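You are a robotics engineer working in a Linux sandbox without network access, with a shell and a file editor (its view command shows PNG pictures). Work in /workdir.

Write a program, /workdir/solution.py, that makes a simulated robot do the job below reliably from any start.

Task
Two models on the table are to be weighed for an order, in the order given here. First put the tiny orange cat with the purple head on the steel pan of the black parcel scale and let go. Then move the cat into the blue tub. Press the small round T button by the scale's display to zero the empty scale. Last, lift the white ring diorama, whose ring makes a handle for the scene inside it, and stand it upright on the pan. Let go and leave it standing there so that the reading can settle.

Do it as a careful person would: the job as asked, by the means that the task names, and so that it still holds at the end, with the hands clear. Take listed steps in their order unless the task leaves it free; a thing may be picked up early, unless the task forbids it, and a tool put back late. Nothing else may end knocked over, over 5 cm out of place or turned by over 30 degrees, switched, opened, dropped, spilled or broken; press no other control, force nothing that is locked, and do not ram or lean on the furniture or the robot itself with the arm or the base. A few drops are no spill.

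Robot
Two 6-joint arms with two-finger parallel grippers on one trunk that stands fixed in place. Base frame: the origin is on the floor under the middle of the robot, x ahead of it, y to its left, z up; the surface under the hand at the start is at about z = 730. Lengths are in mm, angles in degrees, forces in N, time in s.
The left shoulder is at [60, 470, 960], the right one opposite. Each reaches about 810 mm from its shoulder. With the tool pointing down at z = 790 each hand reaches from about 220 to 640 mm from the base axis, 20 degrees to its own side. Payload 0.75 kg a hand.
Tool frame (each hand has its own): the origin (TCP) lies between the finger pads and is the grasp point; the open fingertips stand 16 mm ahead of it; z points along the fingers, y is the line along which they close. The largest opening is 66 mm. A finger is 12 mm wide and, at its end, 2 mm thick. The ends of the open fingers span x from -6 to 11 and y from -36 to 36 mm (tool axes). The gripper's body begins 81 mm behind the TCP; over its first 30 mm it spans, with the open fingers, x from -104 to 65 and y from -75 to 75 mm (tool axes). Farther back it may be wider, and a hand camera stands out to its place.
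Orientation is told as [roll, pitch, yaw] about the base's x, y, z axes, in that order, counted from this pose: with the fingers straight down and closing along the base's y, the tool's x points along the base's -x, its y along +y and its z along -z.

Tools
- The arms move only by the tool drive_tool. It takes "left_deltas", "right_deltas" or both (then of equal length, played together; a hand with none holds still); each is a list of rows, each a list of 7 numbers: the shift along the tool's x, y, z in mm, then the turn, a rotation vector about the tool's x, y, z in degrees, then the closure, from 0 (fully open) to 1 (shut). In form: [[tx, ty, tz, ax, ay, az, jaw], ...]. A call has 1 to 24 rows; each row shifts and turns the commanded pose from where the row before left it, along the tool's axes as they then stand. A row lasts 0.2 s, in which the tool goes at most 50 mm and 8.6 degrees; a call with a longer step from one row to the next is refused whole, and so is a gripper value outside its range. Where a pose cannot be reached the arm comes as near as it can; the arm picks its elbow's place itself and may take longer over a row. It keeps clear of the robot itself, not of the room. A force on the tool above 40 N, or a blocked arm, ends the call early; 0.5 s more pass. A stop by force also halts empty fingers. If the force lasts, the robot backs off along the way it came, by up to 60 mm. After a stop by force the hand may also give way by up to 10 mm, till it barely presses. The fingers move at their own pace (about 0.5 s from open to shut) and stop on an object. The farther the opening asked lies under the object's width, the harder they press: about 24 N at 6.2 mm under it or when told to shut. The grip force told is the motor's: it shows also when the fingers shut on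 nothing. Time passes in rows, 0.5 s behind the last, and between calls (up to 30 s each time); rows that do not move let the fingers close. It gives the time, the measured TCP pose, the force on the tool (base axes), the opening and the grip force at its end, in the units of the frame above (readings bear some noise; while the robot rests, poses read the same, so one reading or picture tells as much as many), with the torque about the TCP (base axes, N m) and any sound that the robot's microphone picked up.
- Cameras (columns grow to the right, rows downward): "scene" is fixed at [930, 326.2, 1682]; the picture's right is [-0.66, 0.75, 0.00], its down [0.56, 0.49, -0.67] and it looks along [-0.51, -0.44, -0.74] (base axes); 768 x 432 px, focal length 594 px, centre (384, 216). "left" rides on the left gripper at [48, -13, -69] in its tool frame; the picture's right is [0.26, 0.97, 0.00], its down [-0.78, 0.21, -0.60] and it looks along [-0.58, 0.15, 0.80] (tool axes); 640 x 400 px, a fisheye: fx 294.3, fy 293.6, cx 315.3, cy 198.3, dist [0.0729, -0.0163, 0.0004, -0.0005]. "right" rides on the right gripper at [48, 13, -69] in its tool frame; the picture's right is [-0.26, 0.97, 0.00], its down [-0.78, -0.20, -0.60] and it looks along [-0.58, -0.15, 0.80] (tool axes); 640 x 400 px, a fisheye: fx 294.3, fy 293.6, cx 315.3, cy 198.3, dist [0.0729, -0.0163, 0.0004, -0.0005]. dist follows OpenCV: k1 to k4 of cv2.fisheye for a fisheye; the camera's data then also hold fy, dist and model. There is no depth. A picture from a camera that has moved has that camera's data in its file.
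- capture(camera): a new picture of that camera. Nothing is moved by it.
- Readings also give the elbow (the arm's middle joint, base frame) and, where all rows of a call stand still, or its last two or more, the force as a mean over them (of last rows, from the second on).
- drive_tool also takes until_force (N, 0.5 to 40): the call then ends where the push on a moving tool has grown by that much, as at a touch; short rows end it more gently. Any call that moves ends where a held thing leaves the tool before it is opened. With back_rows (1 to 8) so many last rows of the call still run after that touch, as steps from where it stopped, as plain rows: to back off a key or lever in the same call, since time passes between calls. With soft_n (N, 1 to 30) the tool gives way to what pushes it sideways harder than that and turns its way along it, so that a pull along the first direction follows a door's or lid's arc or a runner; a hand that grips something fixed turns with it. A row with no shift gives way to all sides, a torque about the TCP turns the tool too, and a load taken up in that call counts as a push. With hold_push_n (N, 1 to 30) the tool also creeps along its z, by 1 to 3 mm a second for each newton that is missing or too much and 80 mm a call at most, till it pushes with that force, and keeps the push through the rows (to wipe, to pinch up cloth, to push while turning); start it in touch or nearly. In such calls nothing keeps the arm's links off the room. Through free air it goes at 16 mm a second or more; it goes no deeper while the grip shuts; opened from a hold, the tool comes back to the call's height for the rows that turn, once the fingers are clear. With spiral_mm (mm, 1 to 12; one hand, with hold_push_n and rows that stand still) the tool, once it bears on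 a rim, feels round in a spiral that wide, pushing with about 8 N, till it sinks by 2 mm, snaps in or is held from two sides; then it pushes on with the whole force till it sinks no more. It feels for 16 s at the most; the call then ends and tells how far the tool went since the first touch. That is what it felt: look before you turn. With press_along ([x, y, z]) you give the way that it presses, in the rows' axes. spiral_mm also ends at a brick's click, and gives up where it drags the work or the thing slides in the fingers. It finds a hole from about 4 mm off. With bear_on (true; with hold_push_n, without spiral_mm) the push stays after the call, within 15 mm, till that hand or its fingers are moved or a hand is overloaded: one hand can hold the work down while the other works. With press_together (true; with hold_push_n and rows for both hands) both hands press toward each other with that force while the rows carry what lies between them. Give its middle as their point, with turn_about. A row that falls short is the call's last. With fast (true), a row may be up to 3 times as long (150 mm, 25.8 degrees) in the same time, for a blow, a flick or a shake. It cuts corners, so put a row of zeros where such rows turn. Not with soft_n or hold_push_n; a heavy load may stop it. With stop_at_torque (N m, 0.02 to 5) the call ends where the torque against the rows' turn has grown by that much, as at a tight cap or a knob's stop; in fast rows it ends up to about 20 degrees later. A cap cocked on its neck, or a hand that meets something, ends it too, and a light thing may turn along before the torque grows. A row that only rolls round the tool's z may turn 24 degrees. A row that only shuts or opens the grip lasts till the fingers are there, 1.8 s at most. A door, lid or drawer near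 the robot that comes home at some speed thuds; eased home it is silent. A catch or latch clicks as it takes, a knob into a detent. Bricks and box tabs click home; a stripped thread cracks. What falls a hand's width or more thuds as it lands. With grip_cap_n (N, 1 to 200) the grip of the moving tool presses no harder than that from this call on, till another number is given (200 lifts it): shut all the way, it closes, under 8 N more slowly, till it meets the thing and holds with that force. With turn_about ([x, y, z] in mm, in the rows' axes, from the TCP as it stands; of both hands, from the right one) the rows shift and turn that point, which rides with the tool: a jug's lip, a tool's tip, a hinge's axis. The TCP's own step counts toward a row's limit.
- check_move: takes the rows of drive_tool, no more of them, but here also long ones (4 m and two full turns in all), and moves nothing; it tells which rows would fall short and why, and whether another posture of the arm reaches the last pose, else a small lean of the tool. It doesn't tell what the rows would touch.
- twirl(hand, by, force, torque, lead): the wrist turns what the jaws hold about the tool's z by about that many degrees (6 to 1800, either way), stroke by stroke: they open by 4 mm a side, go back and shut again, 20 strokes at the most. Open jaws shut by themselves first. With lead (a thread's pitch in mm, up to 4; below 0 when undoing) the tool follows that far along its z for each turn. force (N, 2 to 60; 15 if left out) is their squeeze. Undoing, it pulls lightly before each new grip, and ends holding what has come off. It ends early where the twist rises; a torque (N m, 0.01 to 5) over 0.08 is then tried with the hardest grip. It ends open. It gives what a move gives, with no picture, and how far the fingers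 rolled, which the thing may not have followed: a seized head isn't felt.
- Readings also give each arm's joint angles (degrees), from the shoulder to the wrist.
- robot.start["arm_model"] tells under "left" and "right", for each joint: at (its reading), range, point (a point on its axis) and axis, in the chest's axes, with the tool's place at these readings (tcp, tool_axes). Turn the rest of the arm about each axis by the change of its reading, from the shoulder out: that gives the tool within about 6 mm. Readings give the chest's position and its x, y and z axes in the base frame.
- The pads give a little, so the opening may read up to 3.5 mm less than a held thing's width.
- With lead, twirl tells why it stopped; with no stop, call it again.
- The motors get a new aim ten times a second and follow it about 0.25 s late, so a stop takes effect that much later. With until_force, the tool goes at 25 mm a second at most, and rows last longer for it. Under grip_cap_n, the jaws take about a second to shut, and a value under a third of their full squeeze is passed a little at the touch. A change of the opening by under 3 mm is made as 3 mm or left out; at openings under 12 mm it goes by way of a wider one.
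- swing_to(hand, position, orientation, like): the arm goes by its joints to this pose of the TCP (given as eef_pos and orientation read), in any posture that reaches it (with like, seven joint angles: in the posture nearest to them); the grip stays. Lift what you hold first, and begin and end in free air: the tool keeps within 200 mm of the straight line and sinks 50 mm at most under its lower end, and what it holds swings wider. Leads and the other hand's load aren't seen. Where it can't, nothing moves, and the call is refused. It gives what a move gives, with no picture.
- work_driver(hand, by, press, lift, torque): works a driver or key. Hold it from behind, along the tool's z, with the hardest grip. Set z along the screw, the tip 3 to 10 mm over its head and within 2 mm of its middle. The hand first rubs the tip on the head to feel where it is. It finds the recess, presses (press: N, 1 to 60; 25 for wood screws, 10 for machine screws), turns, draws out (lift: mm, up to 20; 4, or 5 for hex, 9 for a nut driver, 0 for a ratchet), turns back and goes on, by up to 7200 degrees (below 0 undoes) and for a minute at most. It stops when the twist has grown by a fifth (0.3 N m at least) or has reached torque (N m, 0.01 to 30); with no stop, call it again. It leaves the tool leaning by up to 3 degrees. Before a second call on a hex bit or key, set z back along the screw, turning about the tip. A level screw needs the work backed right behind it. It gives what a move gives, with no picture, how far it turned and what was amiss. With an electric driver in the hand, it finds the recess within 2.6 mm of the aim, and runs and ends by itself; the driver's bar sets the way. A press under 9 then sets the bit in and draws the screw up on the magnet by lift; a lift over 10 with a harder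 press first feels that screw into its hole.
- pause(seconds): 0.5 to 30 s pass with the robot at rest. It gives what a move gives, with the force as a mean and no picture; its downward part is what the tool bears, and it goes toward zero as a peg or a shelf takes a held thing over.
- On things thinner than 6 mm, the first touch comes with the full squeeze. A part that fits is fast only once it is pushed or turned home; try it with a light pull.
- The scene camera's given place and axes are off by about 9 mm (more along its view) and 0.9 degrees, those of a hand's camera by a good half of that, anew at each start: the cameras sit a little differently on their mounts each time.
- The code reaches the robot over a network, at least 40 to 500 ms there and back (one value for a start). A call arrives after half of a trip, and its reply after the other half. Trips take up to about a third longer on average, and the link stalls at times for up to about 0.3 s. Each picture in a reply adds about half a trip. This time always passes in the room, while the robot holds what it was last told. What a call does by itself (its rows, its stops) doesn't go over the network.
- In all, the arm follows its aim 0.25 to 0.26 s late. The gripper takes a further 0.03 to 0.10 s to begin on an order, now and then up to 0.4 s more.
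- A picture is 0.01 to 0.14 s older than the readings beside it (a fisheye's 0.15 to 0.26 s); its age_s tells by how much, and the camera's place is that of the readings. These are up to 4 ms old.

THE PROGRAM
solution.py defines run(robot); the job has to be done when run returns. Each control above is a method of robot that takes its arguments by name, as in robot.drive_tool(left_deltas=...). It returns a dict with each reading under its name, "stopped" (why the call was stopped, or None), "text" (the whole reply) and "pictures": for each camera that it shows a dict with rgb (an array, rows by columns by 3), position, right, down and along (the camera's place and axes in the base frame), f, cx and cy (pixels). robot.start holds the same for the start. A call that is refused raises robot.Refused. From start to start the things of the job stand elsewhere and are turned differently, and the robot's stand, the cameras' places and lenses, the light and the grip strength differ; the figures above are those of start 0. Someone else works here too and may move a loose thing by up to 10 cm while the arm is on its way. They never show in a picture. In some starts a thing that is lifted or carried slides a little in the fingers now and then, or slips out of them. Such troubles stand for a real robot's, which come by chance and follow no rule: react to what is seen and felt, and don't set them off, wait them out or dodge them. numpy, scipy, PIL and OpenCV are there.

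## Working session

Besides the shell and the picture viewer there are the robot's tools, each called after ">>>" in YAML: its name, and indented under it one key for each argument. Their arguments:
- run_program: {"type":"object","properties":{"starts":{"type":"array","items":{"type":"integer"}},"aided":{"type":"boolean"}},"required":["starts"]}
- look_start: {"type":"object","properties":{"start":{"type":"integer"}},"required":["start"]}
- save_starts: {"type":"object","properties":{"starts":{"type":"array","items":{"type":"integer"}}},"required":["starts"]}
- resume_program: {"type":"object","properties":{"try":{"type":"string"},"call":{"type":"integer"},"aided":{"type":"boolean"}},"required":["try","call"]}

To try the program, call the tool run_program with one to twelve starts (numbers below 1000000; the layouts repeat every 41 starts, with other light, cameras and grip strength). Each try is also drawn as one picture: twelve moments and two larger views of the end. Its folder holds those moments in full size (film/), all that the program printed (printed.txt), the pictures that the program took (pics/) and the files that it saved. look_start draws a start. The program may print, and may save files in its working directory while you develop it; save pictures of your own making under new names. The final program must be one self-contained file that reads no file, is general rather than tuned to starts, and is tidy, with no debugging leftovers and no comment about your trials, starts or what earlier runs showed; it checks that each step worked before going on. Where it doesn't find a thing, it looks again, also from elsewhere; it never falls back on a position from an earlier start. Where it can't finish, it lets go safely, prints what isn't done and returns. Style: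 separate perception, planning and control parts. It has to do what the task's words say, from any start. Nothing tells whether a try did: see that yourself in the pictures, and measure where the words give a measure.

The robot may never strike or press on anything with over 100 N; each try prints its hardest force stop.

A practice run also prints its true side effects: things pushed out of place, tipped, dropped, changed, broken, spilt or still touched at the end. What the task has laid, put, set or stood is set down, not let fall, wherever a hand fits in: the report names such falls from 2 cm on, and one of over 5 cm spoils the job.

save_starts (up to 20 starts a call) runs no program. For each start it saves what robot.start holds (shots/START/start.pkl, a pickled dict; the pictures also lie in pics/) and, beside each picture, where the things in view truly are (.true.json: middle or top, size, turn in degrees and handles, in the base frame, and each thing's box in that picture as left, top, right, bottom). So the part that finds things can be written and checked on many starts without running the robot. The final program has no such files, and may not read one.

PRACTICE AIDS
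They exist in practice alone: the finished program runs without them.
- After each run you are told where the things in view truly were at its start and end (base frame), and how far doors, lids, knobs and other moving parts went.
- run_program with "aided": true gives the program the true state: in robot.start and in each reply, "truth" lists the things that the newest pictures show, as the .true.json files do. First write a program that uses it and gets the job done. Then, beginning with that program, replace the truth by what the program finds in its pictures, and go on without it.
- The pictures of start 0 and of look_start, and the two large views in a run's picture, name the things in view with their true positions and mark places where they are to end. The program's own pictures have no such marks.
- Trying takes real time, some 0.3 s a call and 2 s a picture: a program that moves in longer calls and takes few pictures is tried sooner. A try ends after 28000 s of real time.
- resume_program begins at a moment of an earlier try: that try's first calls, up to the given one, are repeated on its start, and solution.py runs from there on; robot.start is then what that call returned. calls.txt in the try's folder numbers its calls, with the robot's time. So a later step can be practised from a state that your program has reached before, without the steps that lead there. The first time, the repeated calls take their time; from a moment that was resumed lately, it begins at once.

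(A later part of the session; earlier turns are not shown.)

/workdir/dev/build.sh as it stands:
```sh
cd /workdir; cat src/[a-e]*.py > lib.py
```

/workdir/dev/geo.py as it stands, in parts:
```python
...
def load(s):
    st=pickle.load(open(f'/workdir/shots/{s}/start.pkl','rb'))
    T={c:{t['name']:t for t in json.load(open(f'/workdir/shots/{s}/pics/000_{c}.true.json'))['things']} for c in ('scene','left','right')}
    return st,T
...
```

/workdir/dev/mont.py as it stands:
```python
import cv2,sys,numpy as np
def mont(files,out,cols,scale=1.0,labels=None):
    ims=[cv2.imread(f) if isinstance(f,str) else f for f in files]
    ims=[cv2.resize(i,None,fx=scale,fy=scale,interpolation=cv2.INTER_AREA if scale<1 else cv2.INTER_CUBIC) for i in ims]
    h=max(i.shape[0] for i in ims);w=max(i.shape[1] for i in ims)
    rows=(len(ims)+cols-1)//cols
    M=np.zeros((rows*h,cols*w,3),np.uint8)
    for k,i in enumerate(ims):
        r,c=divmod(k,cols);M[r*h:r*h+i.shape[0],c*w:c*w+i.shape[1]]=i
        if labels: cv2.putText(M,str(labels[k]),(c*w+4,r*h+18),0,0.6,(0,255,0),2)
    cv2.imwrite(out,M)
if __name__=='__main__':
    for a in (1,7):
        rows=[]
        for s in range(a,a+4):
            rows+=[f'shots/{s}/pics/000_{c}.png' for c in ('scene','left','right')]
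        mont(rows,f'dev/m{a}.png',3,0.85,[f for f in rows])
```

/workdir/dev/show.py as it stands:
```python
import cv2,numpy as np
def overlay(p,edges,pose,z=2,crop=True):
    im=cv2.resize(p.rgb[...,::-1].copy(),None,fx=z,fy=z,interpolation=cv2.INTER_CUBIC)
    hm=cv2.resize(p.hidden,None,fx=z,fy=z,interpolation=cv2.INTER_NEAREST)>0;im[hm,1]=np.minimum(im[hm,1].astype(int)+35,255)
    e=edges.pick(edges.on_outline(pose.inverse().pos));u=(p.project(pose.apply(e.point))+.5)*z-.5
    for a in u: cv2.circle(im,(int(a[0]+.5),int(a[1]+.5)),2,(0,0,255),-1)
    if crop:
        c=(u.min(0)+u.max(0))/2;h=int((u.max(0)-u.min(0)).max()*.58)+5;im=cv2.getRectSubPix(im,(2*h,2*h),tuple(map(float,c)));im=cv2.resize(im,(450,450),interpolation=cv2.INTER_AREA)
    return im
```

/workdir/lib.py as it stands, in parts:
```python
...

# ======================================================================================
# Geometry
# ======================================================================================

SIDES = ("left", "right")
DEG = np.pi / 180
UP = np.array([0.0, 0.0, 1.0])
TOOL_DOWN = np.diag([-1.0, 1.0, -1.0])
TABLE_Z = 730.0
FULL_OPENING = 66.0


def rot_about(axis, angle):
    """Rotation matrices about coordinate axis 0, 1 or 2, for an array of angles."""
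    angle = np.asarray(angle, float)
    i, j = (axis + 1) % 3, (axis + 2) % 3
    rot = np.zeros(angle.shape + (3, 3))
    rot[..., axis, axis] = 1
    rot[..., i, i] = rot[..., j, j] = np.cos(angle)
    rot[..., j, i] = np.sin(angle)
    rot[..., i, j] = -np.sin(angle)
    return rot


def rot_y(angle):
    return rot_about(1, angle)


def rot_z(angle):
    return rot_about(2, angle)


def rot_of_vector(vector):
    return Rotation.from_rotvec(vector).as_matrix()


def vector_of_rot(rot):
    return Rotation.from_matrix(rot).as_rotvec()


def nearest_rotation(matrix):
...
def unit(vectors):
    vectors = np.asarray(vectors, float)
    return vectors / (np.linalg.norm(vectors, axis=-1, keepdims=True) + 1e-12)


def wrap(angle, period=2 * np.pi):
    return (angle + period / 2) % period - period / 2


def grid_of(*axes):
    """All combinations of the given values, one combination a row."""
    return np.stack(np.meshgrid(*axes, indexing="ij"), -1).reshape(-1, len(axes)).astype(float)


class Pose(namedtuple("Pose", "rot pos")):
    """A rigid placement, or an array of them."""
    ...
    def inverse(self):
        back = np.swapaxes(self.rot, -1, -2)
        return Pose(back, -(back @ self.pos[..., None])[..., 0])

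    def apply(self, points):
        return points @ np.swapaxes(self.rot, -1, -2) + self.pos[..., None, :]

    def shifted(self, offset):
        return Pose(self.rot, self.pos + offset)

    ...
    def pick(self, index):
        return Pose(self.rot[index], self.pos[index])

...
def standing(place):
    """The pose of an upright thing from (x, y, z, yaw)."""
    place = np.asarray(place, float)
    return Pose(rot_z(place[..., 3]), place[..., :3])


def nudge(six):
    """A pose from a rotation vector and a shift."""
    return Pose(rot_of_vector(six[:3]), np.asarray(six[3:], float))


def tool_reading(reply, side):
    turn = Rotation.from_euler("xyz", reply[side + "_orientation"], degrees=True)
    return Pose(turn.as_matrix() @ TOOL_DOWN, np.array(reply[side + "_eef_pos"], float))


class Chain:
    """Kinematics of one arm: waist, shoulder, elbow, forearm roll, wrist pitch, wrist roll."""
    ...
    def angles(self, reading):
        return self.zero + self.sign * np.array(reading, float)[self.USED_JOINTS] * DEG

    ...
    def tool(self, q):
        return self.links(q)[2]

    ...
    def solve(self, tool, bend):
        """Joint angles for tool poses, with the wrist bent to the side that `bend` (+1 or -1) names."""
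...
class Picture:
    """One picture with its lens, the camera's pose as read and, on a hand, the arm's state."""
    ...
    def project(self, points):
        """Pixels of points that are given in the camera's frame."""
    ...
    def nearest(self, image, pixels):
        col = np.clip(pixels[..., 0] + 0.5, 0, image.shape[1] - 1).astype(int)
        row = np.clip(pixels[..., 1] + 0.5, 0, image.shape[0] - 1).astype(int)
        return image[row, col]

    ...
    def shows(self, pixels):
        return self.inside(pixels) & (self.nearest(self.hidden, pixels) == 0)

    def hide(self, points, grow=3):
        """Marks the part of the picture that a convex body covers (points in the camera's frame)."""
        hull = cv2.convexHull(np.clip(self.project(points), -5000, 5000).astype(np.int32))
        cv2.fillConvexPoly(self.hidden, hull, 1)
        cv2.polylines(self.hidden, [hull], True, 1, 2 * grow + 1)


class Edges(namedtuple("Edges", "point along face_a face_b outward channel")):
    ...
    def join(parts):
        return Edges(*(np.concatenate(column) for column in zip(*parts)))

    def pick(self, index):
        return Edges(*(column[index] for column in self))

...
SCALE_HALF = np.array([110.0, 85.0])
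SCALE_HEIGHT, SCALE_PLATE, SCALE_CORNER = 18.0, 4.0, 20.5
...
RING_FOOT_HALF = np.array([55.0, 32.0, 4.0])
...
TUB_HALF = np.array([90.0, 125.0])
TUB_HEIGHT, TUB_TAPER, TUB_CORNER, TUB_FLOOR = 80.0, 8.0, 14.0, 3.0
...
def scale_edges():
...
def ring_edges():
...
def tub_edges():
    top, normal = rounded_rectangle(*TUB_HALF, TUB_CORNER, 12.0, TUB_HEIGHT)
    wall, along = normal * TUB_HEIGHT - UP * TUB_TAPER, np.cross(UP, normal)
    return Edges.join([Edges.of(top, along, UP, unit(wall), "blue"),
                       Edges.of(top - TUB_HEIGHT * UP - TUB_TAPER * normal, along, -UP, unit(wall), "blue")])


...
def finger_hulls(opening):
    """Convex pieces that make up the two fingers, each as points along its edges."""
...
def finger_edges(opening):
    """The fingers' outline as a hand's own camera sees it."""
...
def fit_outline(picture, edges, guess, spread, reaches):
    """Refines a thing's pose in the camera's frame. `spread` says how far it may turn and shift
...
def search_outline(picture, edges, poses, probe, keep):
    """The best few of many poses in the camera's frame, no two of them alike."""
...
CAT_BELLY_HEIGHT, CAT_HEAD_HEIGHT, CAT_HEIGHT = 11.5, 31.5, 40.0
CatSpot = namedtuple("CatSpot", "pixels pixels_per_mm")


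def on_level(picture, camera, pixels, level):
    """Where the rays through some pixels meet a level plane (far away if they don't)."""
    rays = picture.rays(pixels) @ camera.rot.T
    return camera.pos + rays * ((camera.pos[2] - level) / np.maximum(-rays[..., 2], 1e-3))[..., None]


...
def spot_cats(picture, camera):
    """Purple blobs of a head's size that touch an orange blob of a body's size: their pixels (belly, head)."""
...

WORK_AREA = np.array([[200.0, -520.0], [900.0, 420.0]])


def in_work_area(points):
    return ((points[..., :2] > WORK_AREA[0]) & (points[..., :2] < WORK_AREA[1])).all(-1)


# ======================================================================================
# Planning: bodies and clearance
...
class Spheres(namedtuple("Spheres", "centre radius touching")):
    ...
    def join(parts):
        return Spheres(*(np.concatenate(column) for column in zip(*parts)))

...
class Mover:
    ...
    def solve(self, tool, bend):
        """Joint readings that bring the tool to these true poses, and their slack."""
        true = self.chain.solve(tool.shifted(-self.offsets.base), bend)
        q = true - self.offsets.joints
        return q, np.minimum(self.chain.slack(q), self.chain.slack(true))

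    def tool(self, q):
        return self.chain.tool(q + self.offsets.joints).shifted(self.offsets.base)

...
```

View /workdir/dev/a.png

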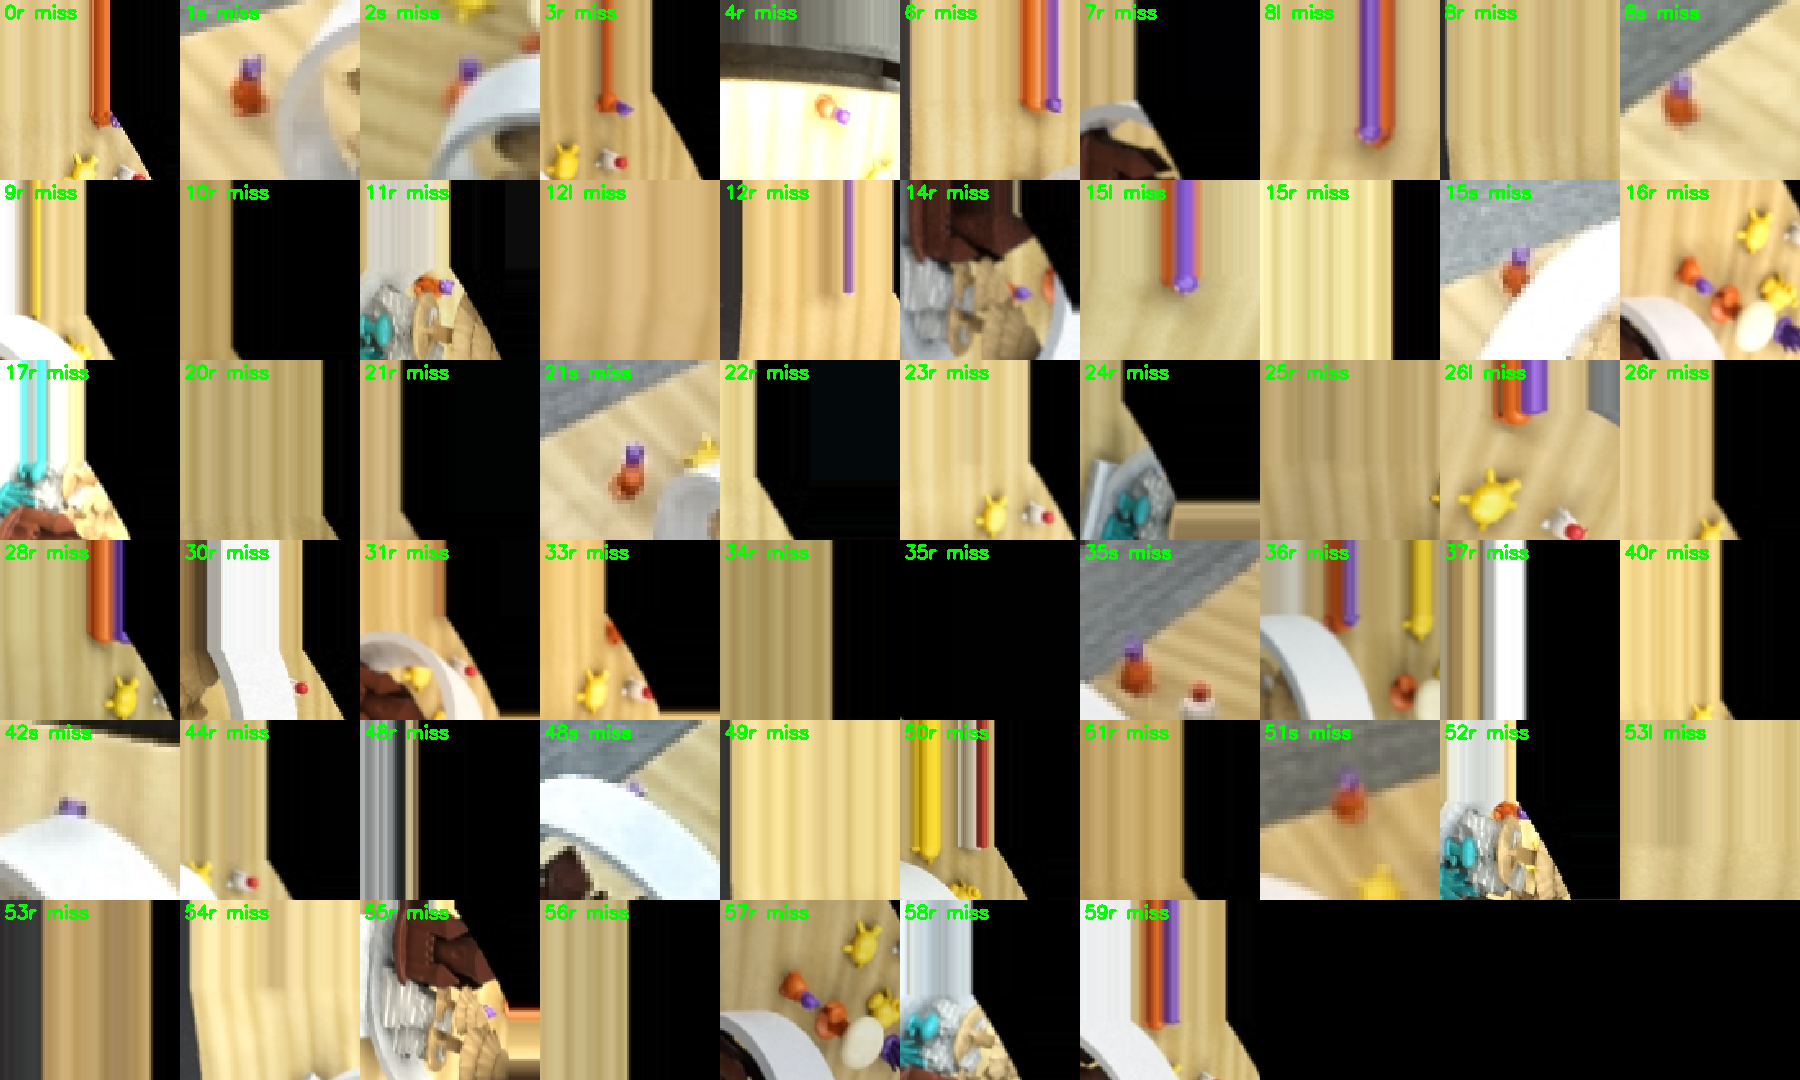

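```bash
cd /workdir && python - <<'E'
p='src/c_perception.py';s=open(p).read()
i=s.index("WORK_AREA = np.array")
s=s[:i].rstrip()+"\n"
s=s.replace('''CatSpot = namedtuple("CatSpot", "pixels pixels_per_mm")

''','''WORK_AREA = np.array([[200.0, -520.0], [900.0, 420.0]])
CatSpot = namedtuple("CatSpot", "pixels pixels_per_mm")


def in_work_area(points):
    return ((points[..., :2] > WORK_AREA[0]) & (points[..., :2] < WORK_AREA[1])).all(-1)

''')
s+='''

# ======================================================================================
# Perception: one estimate of the things' places and of the arms' and cameras' errors
# ======================================================================================

Offsets = namedtuple("Offsets", "joints base")

# An arm's errors: six joints, the base's shift, the hand camera's turn and shift on its mount.
ARM_SPREAD = np.array([1.5 * DEG] * 3 + [3 * DEG] * 3 + [5, 5, 4] + [0.4 * DEG] * 3 + [4, 4, 8])
ARM_DRIFT = np.array([0.06 * DEG] * 3 + [0.15 * DEG] * 3 + [0.4] * 3 + [0] * 6)
SCENE_SPREAD = np.array([1 * DEG] * 3 + [9, 9, 18])
SIGHTING_NOISE = np.array([0.12 * DEG] * 3 + [0.5] * 3)
SURPRISE = 45.0


class Belief:
    """An iterated Kalman filter. A thing is (x, y, z, yaw); the cat is its belly and its head."""

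    SIZES = {"left": 15, "right": 15, "scene": 6, "scale": 4, "ring": 4, "tub": 4, "cat": 6}

    def __init__(self, chains, mounts):
        self.chains, self.mounts = chains, mounts
        ends = np.cumsum(list(self.SIZES.values()))
        self.block = {name: np.arange(end - size, end) for (name, size), end in zip(self.SIZES.items(), ends)}
        self.mean, self.cov, self.known = np.zeros(ends[-1]), np.zeros((ends[-1],) * 2), set()
        for name, spread in (("left", ARM_SPREAD), ("right", ARM_SPREAD), ("scene", SCENE_SPREAD)):
            self.reset(name, 0, spread)

    def __getitem__(self, name):
        return self.mean[self.block[name]]

    def reset(self, name, mean, spread):
        index = self.block[name]
        self.mean[index] = mean
        self.cov[index, :] = self.cov[:, index] = 0
        self.cov[index, index] = np.square(spread)
        self.known.add(name)

    def loosen(self, name, spread):
        index = self.block[name]
        self.cov[index, index] += np.square(spread)

    def offsets(self, side):
        return Offsets(self[side][:6], self[side][6:9])

    def mount(self, side, state=None):
        """The hand camera's pose in the tool's frame."""
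        return self.mounts[side] @ nudge((self.mean if state is None else state)[self.block[side][9:]])

    def camera(self, picture, state=None):
        errors = (self.mean if state is None else state)[self.block[picture.camera]]
        if picture.camera == "scene":
            return picture.read_pose @ nudge(errors)
        true, read = (self.chains[picture.camera].tool(picture.q + error) for error in (errors[:6], 0))
        return true.shifted(errors[6:9]) @ read.inverse() @ picture.read_pose @ nudge(errors[9:])

    def absorb(self, residual, names, afresh=None):
        """Takes in a measurement, given as its residual in standard deviations, unless it is too
        surprising. With `afresh` (mean, spread) the last of the names starts over from there."""
        before = self.mean.copy(), self.cov.copy(), set(self.known)
        if afresh:
            self.reset(names[-1], *afresh)
        state, index = self.mean.copy(), np.concatenate([self.block[name] for name in names])
        for _ in range(4):
            error = residual(state)
            slopes = np.zeros((len(error), len(state)))
            slopes[:, index] = np.transpose([residual(state + step) - error
                                             for step in 1e-5 * np.eye(len(state))[index]]) / 1e-5
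            error = error + slopes @ (self.mean - state)
            expected = slopes @ self.cov @ slopes.T + np.eye(len(error))
            gain = np.linalg.solve(expected, slopes @ self.cov).T
            state = self.mean - gain @ error
        if error @ np.linalg.solve(expected, error) > SURPRISE:
            self.mean, self.cov, self.known = before
            return False
        self.mean, self.cov = state, self.cov - gain @ expected @ gain.T
        return True


def fit_residual(fit, predict):
    """An outline fit as a measurement of the pose in the camera's frame that `predict` gives."""
    weight = 1 / (0.4 * np.sqrt(max(1, len(fit.misfits) / 20)))
    factor = np.linalg.qr(np.column_stack([fit.slopes, fit.misfits]) * weight, mode="r")[:6]
    noise = np.eye(6) + (factor[:, :6] * SIGHTING_NOISE ** 2) @ factor[:, :6].T
    factor = np.linalg.solve(np.linalg.cholesky(noise), factor)
    back = fit.pose.inverse()

    def residual(state):
        change = predict(state) @ back
        return factor @ np.concatenate([vector_of_rot(change.rot), change.pos, [1]])
    return residual


# ======================================================================================
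# Perception: a map of the table and of what else stands on it
# ======================================================================================

class Ground:
    """Cells that nearly all pictures show as something other than table or background are clutter."""

    CELL = 6.0
    CORNER = np.array([*WORK_AREA[0], TABLE_Z + 3])
    SHAPE = (117, 157, 34)

    def __init__(self):
        self.cells = self.CORNER + self.CELL * grid_of(*map(np.arange, self.SHAPE))
        self.empty, self.filled = np.zeros(self.SHAPE, int), np.zeros(self.SHAPE, int)
        self.wooden = np.zeros(self.SHAPE[:2], int)
        self.clutter_gap, self.table_gap = np.full(self.SHAPE, 999.0), np.zeros(self.SHAPE[:2])

    @staticmethod
    def classify(picture):
        """Masks of the wooden top and of other things on it, or None if the picture is washed out."""
        r, g, b = cv2.split(cv2.GaussianBlur(picture.rgb.astype(np.float32), (0, 0), 0.8) + 1)
        green, blue = g / r, b / r
        likely = (r > 90) & (np.abs(green - 0.87) < 0.13) & (np.abs(blue - 0.62) < 0.24)
        if likely.mean() < 0.05 or (r[likely] > 252).mean() > 0.35:
            return None
        green, blue = green - np.median(green[likely]), blue - np.median(blue[likely])
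        wood = (np.abs(green - 0.35 * blue) < 0.07) & (blue > -0.22) & (blue < 0.15) & (r > 60)
        brightest, dimmest = np.maximum(np.maximum(r, g), b), np.minimum(np.minimum(r, g), b)
        grey = (brightest - dimmest < 14 + 0.12 * brightest) & (brightest < 0.62 * np.median(r[likely]))
        other = cv2.morphologyEx((~(wood | grey | (b > r) & (g > r))).astype(np.uint8), cv2.MORPH_OPEN, np.ones((3, 3)))
        return wood, cv2.dilate(other, np.ones((5, 5))) > 0

    def add(self, picture, camera):
        masks = self.classify(picture)
        if masks is not None:
            pixels = picture.project(camera.inverse().apply(self.cells)).reshape(self.SHAPE + (2,))
            shown, other = picture.shows(pixels), picture.nearest(masks[1], pixels)
            self.filled += shown & other
            self.empty += shown & ~other
            self.wooden += shown[..., 0] & picture.nearest(masks[0], pixels[:, :, 0])

    def update(self):
        parts = ndimage.label((self.filled >= 3) & (self.filled > 3 * self.empty))[0]
        standing_parts = np.flatnonzero(np.bincount(parts[:, :, :7].ravel())[1:] >= 12) + 1
        clutter = np.isin(parts, standing_parts)
        if clutter.any():
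            self.clutter_gap = (ndimage.distance_transform_edt(~clutter) - 0.5) * self.CELL
        wood = ndimage.binary_opening(self.wooden >= 2, iterations=2)
        if wood.any():
            hull = cv2.convexHull(np.argwhere(wood)[:, ::-1].astype(np.int32))
            table = cv2.fillConvexPoly(np.zeros(wood.shape, np.uint8), hull, 1) > 0
            self.table_gap = (ndimage.distance_transform_edt(~table) - ndimage.distance_transform_edt(table)) * self.CELL

    def _look_up(self, field, points):
        cell = ((points - self.CORNER) / self.CELL)[:, :field.ndim]
        within = np.clip(cell, 0, np.array(field.shape) - 1)
        return ndimage.map_coordinates(field, within.T, order=1), np.linalg.norm(cell - within, axis=1) * self.CELL

    def clutter_distance(self, points):
        return np.hypot(*self._look_up(self.clutter_gap, points))

    def beyond_table(self, points):
        """How far points lie outside the table's outline (below 0: inside)."""
        return sum(self._look_up(self.table_gap, points))


# ======================================================================================
# Perception: from pictures to what is known
# ======================================================================================

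OUTLINES = {"ring": ring_edges(), "tub": tub_edges(), "scale": scale_edges()}
HULLS = {"ring": [np.vstack([OUTLINES["ring"].point, grid_of([-1, 1], [-1, 1], [0, 2]) * RING_FOOT_HALF])],
         "tub": [OUTLINES["tub"].point],
         "scale": [OUTLINES["scale"].point]}
FIT_SPREAD = np.array([0.05, 0.05, 0.05, 10, 10, 10])
FARTHEST_SHIFT = 140.0


class Sight:
    """Keeps the belief and the map up to date with the pictures that it is given."""

    def __init__(self, chains, mounts):
        self.belief, self.ground = Belief(chains, mounts), Ground()
        self.finger_fits = dict.fromkeys(SIDES, 0)
        self.postures = {side: [] for side in SIDES}
        self.sightings = {name: [] for name in ("scale", "ring", "tub", "cat")}
        self.unmapped = []

    def knows(self, name):
        return name in self.belief.known

    def forget(self, name):
        self.belief.known.discard(name)
        self.sightings[name] = []

    def pose(self, name):
        if name != "cat":
            return standing(self.belief[name])
        belly, head = self.belief["cat"].reshape(2, 3)
        return standing([*belly[:2], self.level(belly), np.arctan2(*(head - belly)[1::-1])])

    def cat_is_upright(self):
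        belly, head = self.belief["cat"].reshape(2, 3)
        return unit(head - belly)[2] > 0.6

    def lies_within(self, points, name, half, middle=(0, 0)):
        if not self.knows(name):
            return np.zeros(np.shape(points)[:-1], bool)
        inside = self.pose(name).inverse().apply(np.atleast_2d(points))[:, :2] - middle
        return (np.abs(inside) < half).all(1).reshape(np.shape(points)[:-1])

    def level(self, points):
        """The height of the surface under points."""
        return (TABLE_Z + SCALE_HEIGHT * self.lies_within(points, "scale", SCALE_HALF)
                + TUB_FLOOR * self.lies_within(points, "tub", TUB_HALF))

    def digest(self, picture, held=None):
        """Learns from a picture and returns the names of the things seen in it."""
        if picture.camera in SIDES:
            self._allow_for_drift(picture)
            if held is None and picture.opening > 35 and self.finger_fits[picture.camera] < 3:
                self.finger_fits[picture.camera] += self._sight_fingers(picture)
            to_camera = self.belief.mount(picture.camera).inverse()
            for hull in finger_hulls(picture.opening):
                picture.hide(to_camera.apply(hull))
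            if held is None:
                self.unmapped.append(picture)
            else:
                picture.hide(to_camera.apply(held.outline))
        seen = []
        for name in ("scale", "ring", "tub", "scale", "cat"):
            if name not in seen and (held is None or held.name != name):
                if self._sight_cat(picture) if name == "cat" else self._sight_outline(picture, name):
                    seen.append(name)
                    self.sightings[name].append(picture.camera)
                if name == "ring" and self.knows("ring"):
                    self._hide(picture, "ring")
        return seen

    def mapped_ground(self):
        for picture in self.unmapped:
            for name in filter(self.knows, self.sightings):
                self._hide(picture, name)
            self.ground.add(picture, self.belief.camera(picture))
        if self.unmapped:
            self.ground.update()
        self.unmapped = []
        return self.ground

    def _hide(self, picture, name):
        to_camera = self.belief.camera(picture).inverse()
        if name == "cat":
            around = unit(grid_of(*[[-1, 0, 1]] * 3))
            points = to_camera.apply(np.vstack([point + size * around for point, size
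                                                in zip(self.belief["cat"].reshape(2, 3), (16, 11))]))
        else:
            points = (to_camera @ self.pose(name)).apply(HULLS[name][0])
        if (points[:, 2] > 0).any():
            picture.hide(points)

    def _allow_for_drift(self, picture):
        """An arm's errors change a little with its posture."""
        earlier = self.postures[picture.camera]
        if earlier:
            self.belief.loosen(picture.camera, ARM_DRIFT * np.sqrt(np.linalg.norm(picture.q - earlier[-1]) / (30 * DEG)))
        earlier.append(picture.q)

    def _sight_fingers(self, picture):
        side, edges = picture.camera, finger_edges(picture.opening)
        guess = self.belief.mounts[side].inverse()
        shifts = grid_of(np.arange(-10, 11, 2), np.arange(-10, 11, 2), np.arange(-24, 25, 3))
        poses = Pose(np.broadcast_to(guess.rot, (len(shifts), 3, 3)), guess.pos + shifts)
        for best in search_outline(picture, edges, poses, 1.5, 1):
            fit = fit_outline(picture, edges, best, np.array([0.007] * 3 + [4] * 3), (8, 5, 3))
            if fit.support > 0.78:
                return self.belief.absorb(fit_residual(fit, lambda x: self.belief.mount(side, x).inverse()), [side])
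        return False

    def _placed(self, name, places):
        """Poses for rows of (x, y, yaw), on whatever surface is there."""
        places = np.insert(places, 2, TABLE_Z, axis=1)
        if name == "ring":
            places[:, 2] = self.level(places[:, :3])
        return standing(places)

    def _search(self, picture, name, low, high):
        """The best fit of a thing that stands anywhere between two corners."""
        camera, edges = self.belief.camera(picture), OUTLINES[name]
        places = grid_of(np.arange(low[0], high[0], 15), np.arange(low[1], high[1], 15), np.arange(0, 180, 12) * DEG)
        poses = camera.inverse() @ self._placed(name, places)
        poses = poses.pick(picture.inside(picture.project(poses.pos + 40 * poses.rot[..., 2])))
        nearby = grid_of(*[np.arange(-15, 16, 5)] * 2, np.add.outer([0, 180 * (name == "scale")], [-8, -4, 0, 4, 8]).ravel() * DEG)
        fits = []
        for rough in search_outline(picture, edges.pick(slice(None, None, 3)), poses, 10, 4):
            rough = camera @ rough
            poses = camera.inverse() @ self._placed(name, np.unique(nearby, axis=0) + [*rough.pos[:2], rough.yaw])
            fits += [fit_outline(picture, edges, guess, FIT_SPREAD, (12, 7, 4, 2.5))
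                     for guess in search_outline(picture, edges, poses, 4, 1)]
        return max(fits, key=lambda fit: (fit.support - 0.5) * fit.seen, default=None)

    def _sight_outline(self, picture, name):
        belief, edges = self.belief, OUTLINES[name]

        def absorb(fit, afresh=None):
            def predict(state):
                return belief.camera(picture, state).inverse() @ standing(state[belief.block[name]])
            return belief.absorb(fit_residual(fit, predict), [picture.camera, name], afresh)

        corners = WORK_AREA
        if self.knows(name):
            guess = belief.camera(picture).inverse() @ self.pose(name)
            fit = fit_outline(picture, edges, guess, FIT_SPREAD, (12, 7, 4, 2.5))
            if fit.support > 0.8 and fit.seen > 0.25 and len(fit.misfits) > 15 and absorb(fit):
                return True
            corners = belief[name][:2] + [[-FARTHEST_SHIFT], [FARTHEST_SHIFT]]
        fit = self._search(picture, name, *corners)
        if fit is None or fit.support < 0.8 or fit.seen < 0.6:
            return False
        found = belief.camera(picture) @ fit.pose
        if self.knows(name):
            if name != "scale" and np.cos(found.yaw - belief[name][3]) < 0:
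                fit = fit._replace(pose=fit.pose @ standing([0, 0, 0, np.pi]))
                found = belief.camera(picture) @ fit.pose
            if absorb(fit):
                return True
        place = self._placed(name, np.array([[*found.pos[:2], found.yaw]])).pos[0]
        return self._found_afresh(name, absorb(fit, ([*place, found.yaw], [60, 60, 0.4, 1])))

    def _sight_cat(self, picture):
        belief, camera = self.belief, self.belief.camera(picture)
        spots = spot_cats(picture, camera)
        if len(spots) != 1:
            return False
        spot, = spots

        def residual(state):
            points = belief.camera(picture, state).inverse().apply(state[belief.block["cat"]].reshape(2, 3))
            return (picture.project(points) - spot.pixels).ravel() / (0.6 + 1.2 * spot.pixels_per_mm)

        if self.knows("cat") and belief.absorb(residual, [picture.camera, "cat"]):
            return True
        level = self.level(on_level(picture, camera, spot.pixels[0], TABLE_Z + SCALE_HEIGHT))
        heights = level + np.array([CAT_BELLY_HEIGHT, CAT_HEAD_HEIGHT - 6])
        points = on_level(picture, camera, spot.pixels, heights)
        afresh = (points.ravel(), [40, 40, 1.5, 40, 40, 12])
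        return self._found_afresh("cat", belief.absorb(residual, [picture.camera, "cat"], afresh))

    def _found_afresh(self, name, found):
        if found:
            self.sightings[name] = []
        return found
'''
s=s.replace('''HULLS = {"ring": [np.vstack([OUTLINES["ring"].point, grid_of([-1, 1], [-1, 1], [0, 2]) * RING_FOOT_HALF])],
         "tub": [OUTLINES["tub"].point],
         "scale": [OUTLINES["scale"].point]}''','''HULLS = {"ring": np.vstack([OUTLINES["ring"].point, grid_of([-1, 1], [-1, 1], [0, 2]) * RING_FOOT_HALF]),
         "tub": OUTLINES["tub"].point, "scale": OUTLINES["scale"].point}''').replace("HULLS[name][0]","HULLS[name]")
open(p,'w').write(s)
E
bash dev/build.sh; cat > dev/t1.py <<'E'
# perception on the collected runs
import sys,pickle,glob,time;sys.path[:0]=['dev','.']
import lib
from lib import *
from mont import mont
np.set_printoptions(precision=1,suppress=True,linewidth=200)
def mounts(st): return {h:tool_reading(st,h).inverse()@Picture(h,st['pictures'][h]).read_pose for h in SIDES}
def ground_image(G,T=None):
    parts=(G.clutter_gap<=0);H=np.where(parts.any(2),parts.shape[2]-np.argmax(parts[...,::-1],2),0)*G.CELL
    im=cv2.applyColorMap(np.clip(H*2,0,255).astype(np.uint8),cv2.COLORMAP_JET);im[(H==0)]=(200,220,230);im[(H==0)&(G.table_gap>0)]=60
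    im=cv2.resize(im,None,fx=4,fy=4,interpolation=cv2.INTER_NEAREST)
    for t in T or []:
        if 'size' in t and 'centre' in t and t['size'][0]<100:
            c=((np.array(t['centre'])-G.CORNER)/G.CELL+.5)*4;cv2.circle(im,(int(c[1]),int(c[0])),int(max(t['size'][:2])/2/G.CELL*4),(0,0,0),1)
    return im
if __name__=='__main__':
  ims=[]
  for d in sorted(glob.glob('runs/005_*')):
    st,pics,_=pickle.load(open(d+'/log.pkl','rb'));ch={h:Chain(st['arm_model'][h],np.array(st['chest position'])) for h in SIDES}
    S=Sight(ch,mounts(st));t0=time.time();out=''
    P=[Picture('scene',st['pictures']['scene'])]+[Picture(h,st['pictures'][h],ch[h].angles(st[h+'_joint angles']),66) for h in SIDES]
    P+=[Picture(c,p,ch[c].angles(r[c+'_joint angles']),r[c+'_grip_width']) for c,tag,r,p,_ in pics if c!='scene']
    for p in P:
        seen=S.digest(p);out+=' '+p.camera[0]+':'+''.join(n[0].upper() if len(S.sightings[n])==1 else n[0] for n in seen)
    print(d,out,S.finger_fits,'%.1fs'%(time.time()-t0));T={}
    for t in st['truth']: T.setdefault(t['name'],t)
    for k,n in dict(scale='parcel scale',ring='ring diorama',tub='sorting tub',cat='model cat').items():
        if S.knows(k): print('   ',k,S.pose(k).pos[:2]-T[n]['centre'][:2],round(wrap(S.pose(k).yaw/DEG-T[n]['yaw'],90),1) if k!='cat' else S.belief['cat'][[2,5]]-730,end='')
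    t0=time.time();G=S.mapped_ground();print('  map %.1fs'%(time.time()-t0));ims.append(ground_image(G,st['truth']))
  mont(ims,'dev/a.png',3)
E
OMP_NUM_THREADS=1 python dev/t1.py
```

```text
runs/005_start0  s:SRTC l:src r:srt l: l: l: l: r:rtc r:rtc r:rtc r:rtc r:st r:s r:sc r:srt r:s r:sr r:sc r:src r:s r:t r:t l:srt l:srt l:srt l:srt l:srt l:srt l:rs l:rs l:srt {'left': 3, 'right': 3} 7.1s
    scale [-5.7 -0.6] 0.2    ring [-6.5  0.7] -0.1    tub [-2.8 -0.2] -0.1    cat [-7.1 -3.4] [ 9.4 32.8]  map 2.5s
runs/005_start17  s:SRTC l:src r:srt l: l: l: l: r:t r:t r:t r:t r:sr r:s r:t r:rt r:srt r:sr r: r: r:sr r:rt r:sr r:srt r:t r:t l:srtc l:ts l:srt l:sr l:srt l:rts l:rt l:rts l:rtsc {'left': 3, 'right': 3} 11.0s
    scale [-2.3 -3.5] -0.5    ring [-1.6 -2.3] 0.3    tub [ 2.1 -7.5] -0.3    cat [-0.1 -3.7] [10.2 29.7]  map 0.7s
runs/005_start23  s:SRTC l:rtsc r:st l: l: l: l: r:rt r:rt r:rt r:rt r:s r:sr r: r:st r:st r:st r:r r:st r:stc r:rt r:srt r:rt r:t r:rt l:srt l:Sr l:srt l:srt l:St l:Srt l:c l:c l:c l:tc l:c {'left': 3, 'right': 3} 12.5s
    scale [12.3 14.9] -1.2    ring [16.2 -4.6] -0.4    tub [13.  -6.8] -0.8    cat [16.   2.5] [ 9.  31.7]  map 2.4s
runs/005_start25  s:RTC l:Src r:srt l: l: l: l: r:rt r:rt r:rt r:rt r:srt r:stc r:rt r:sRt r:srtc r:sRt r:srt r:s r:srt r:s r:rt r:r r:t r:rt l:srt l:rtsc l:rS l:Srt l:srt l:sr l:rtc l:rts l:rt {'left': 3, 'right': 3} 8.9s
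    scale [ 4.2 -5. ] -0.0    ring [ 4.1 -3.3] 0.2    tub [ 5.8 -3.8] -0.2    cat [ 5.  -2.2] [ 9.3 32.3]  map 1.7s
runs/005_start4  s:RTC l:rc r:St l: l: l: l: r:rt r:rt r:rt r:rt r:srt r:srt r:srtc r:rtc r:srt r:sr r:t r:srtc r:r r:rt r:srtc l:srtc l:srt l:srt l:St l:St l:st l:rts l:rTc l:r {'left': 3, 'right': 3} 8.7s
    scale [ 0.7 13.1] -0.6    ring [ 1.7 -3.5] -0.2    tub [ 1.  -8.3] 1.0    cat [ 4.  -4.2] [ 9.7 32.8]  map 0.7s
runs/005_start9  s:SRTC l:rsc r:srt l: l: l: l: r:rt r:rt r:rt r:rt r:src r:srtc r:rc r:src r:sr r:srtc r:s r:srt r:rc r:srt r:rc r:rtc r:rt r:t l:srt l:srt l:srt l:rts l:srt l:srt l:srt l:r l:rts l:rSc l:c l:rc l:c l:c {'left': 3, 'right': 3} 8.5s
    scale [ 7.9 31.6] 1.2    ring [6.1 5. ] 0.2    tub [10.4  6.8] 0.6    cat [6.8 4.3] [ 9.2 31.8]  map 1.8s
```

View /workdir/dev/a.png

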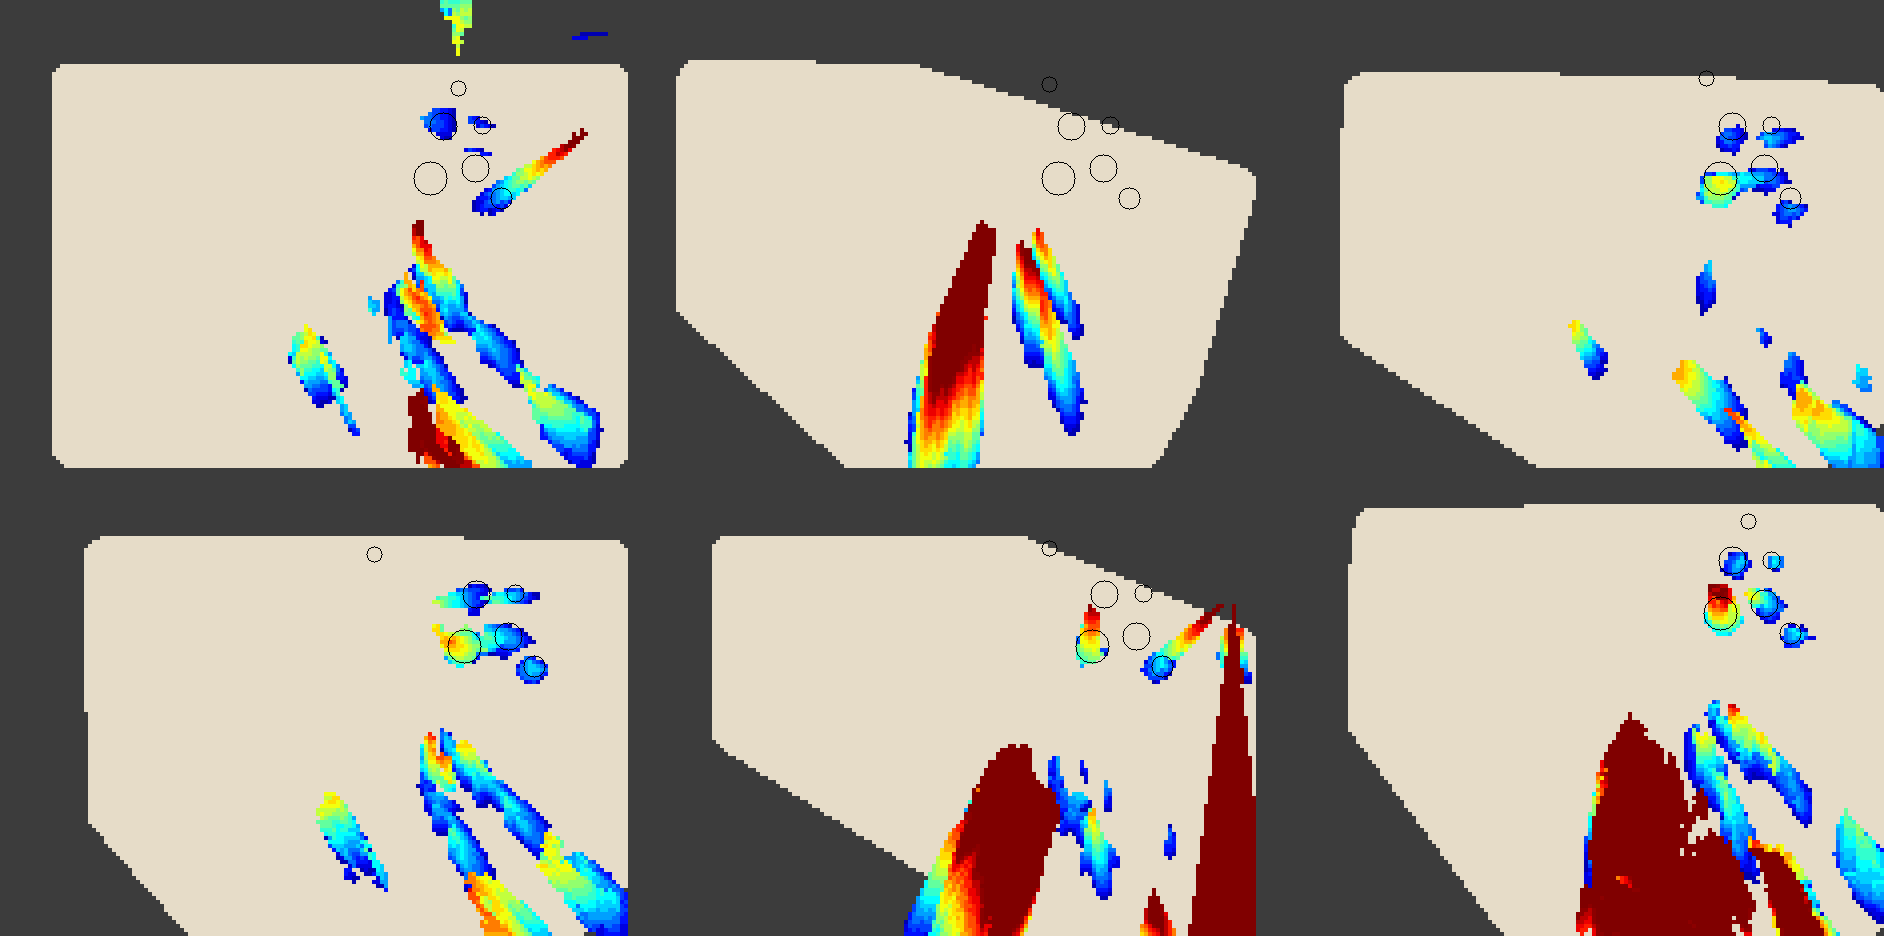

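```bash
cd /workdir && cat > dev/t2.py <<'E'
import sys,pickle,glob,time;sys.path[:0]=['dev','.']
from t1 import *
from show import overlay
ims=[];lab=[];cur={}
fr=lib.fit_residual
def spy(fit,pred): cur['fit']=fit;return fr(fit,pred)
lib.fit_residual=spy
ab=Belief.absorb
def absorb(self,res,names,afresh=None):
    lib.SURPRISE=45;ok=ab(self,res,names,afresh)
    if not ok and names[-1] in OUTLINES and cur.get('done')!=(id(cur['p']),names[-1]):
        cur['done']=(id(cur['p']),names[-1]);f=cur['fit'];p=cur['p'];e=OUTLINES[names[-1]];pred=self.camera(p).inverse()@standing(self[names[-1]]);d=pred.inverse()@f.pose
        print(cur['d'],p.camera,names[-1],'sup %.2f seen %.2f'%(f.support,f.seen),'rot',vector_of_rot(d.rot)/DEG,'pos',d.pos,'eye',f.pose.inverse().pos,'q',p.q/DEG)
        ims.append(overlay(p,e,f.pose,3));lab.append(cur['d'][-7:]+p.camera[0])
    return ok
Belief.absorb=absorb
for d in sorted(glob.glob('runs/005_*'))[2:]:
    st,pics,_=pickle.load(open(d+'/log.pkl','rb'));ch={h:Chain(st['arm_model'][h],np.array(st['chest position'])) for h in SIDES}
    S=Sight(ch,mounts(st));cur['d']=d
    P=[Picture('scene',st['pictures']['scene'])]+[Picture(h,st['pictures'][h],ch[h].angles(st[h+'_joint angles']),66) for h in SIDES]
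    P+=[Picture(c,p,ch[c].angles(r[c+'_joint angles']),r[c+'_grip_width']) for c,tag,r,p,_ in pics if c!='scene']
    for p in P: cur['p']=p;S.digest(p)
mont(ims[:12],'dev/a.png',4,labels=lab)
E
OMP_NUM_THREADS=1 python dev/t2.py
```

```text
runs/005_start23 left scale sup 0.81 seen 1.00 rot [-2.   0.5 -0.3] pos [-0.1  5.1  0.2] eye [-144.1  226.   229.3] q [-59.5  31.   85.5  -6.8  31.   21. ]
runs/005_start23 left scale sup 0.91 seen 0.90 rot [ 0.1 -0.8  0.1] pos [-0.3 -9.  -0.9] eye [-158.3  213.7  255.1] q [-59.3  37.6  69.1 -10.5  56.4  -2.9]
runs/005_start23 left scale sup 0.84 seen 1.00 rot [-2.1  0.1  0. ] pos [1.7 9.8 0.6] eye [-111.3  291.6  216.4] q [-50.9  25.7  98.  -24.8  26.   58.2]
runs/005_start23 left scale sup 0.83 seen 0.76 rot [-3.3  0.2  0.3] pos [-4.3 -9.1 -2.8] eye [-102.3  408.4  187.2] q [-39.2  28.  104.9 -19.   46.4  72. ]
runs/005_start23 left scale sup 0.85 seen 0.85 rot [-2.9  0.2  0.2] pos [-2.4 -9.4 -0.6] eye [-104.9  414.9  265.6] q [-41.4  18.4 100.8  -4.9  58.5  57.8]
runs/005_start25 right ring sup 0.83 seen 0.61 rot [0.9 0.4 3.2] pos [-10.3  -4.5  -4. ] eye [-232.6  -78.1  260.4] q [44.7 34.5 76.6  0.5 70.5  8.5]
runs/005_start25 right ring sup 1.00 seen 0.67 rot [-0.4  0.1 -3.3] pos [5.8 6.2 0.9] eye [-271.6 -164.9  239.9] q [40.7 23.3 96.  -3.2 53.9 -8.6]
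runs/005_start25 right ring sup 0.84 seen 0.76 rot [4.1 1.4 0.4] pos [ 15.3  19.3 -16.2] eye [-172.7  -33.2  413.8] q [ 61.2  32.6  62.6 -38.   59.7 -77.8]
runs/005_start25 left scale sup 0.82 seen 0.84 rot [-2.7  0.8 -0.1] pos [-0.1  4.1 -0. ] eye [-133.6  268.6  306.1] q [-60.1  27.2  78.4   2.   53.7  28.4]
runs/005_start25 left scale sup 0.83 seen 1.00 rot [ 0.4 -0.3 -0.1] pos [ -1.  -13.6  -4.1] eye [-85.  320.6 340.4] q [-45.6  27.1  70.5 -22.   65.8  31. ]
runs/005_start4 left scale sup 0.81 seen 1.00 rot [-2.2  0.4 -0.4] pos [-1.3  7.6  0.9] eye [-151.1  290.   258.6] q [-49.2  20.4  98.8 -36.3  35.6  24.5]
runs/005_start4 left scale sup 0.86 seen 1.00 rot [-1.4  0.5 -0.1] pos [-0.7 -0.6 -4.2] eye [-119.4  343.3  234.1] q [-39.1  18.7 107.9 -62.   36.4  77.3]
runs/005_start4 left scale sup 0.80 seen 0.66 rot [ 3.4  0.8 -0.6] pos [ 5.6 -7.5  9.5] eye [ 73.9 297.2 391.5] q [-27.6  49.4  30.6 -35.8  83.2 -86.2]
runs/005_start4 left tub sup 1.00 seen 0.67 rot [-1.  -1.7  1.2] pos [-1.4  2.4 -3.2] eye [328.9 146.8 413.4] q [-27.6  49.4  30.6 -35.8  83.2 -86.2]
runs/005_start4 left scale sup 0.81 seen 0.65 rot [3.  0.4 0. ] pos [ 6.6 -8.7 14.2] eye [ 79.6 297.6 387.1] q [-27.6  49.4  30.6 -35.8  83.2 -86.2]
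runs/005_start9 left scale sup 0.91 seen 0.70 rot [-2.7  2.8  0.6] pos [-0.6  4.4 -2.1] eye [-104.4  524.9  262.7] q [-26.8  -1.3 124.9 -22.6  48.8  82.8]
```

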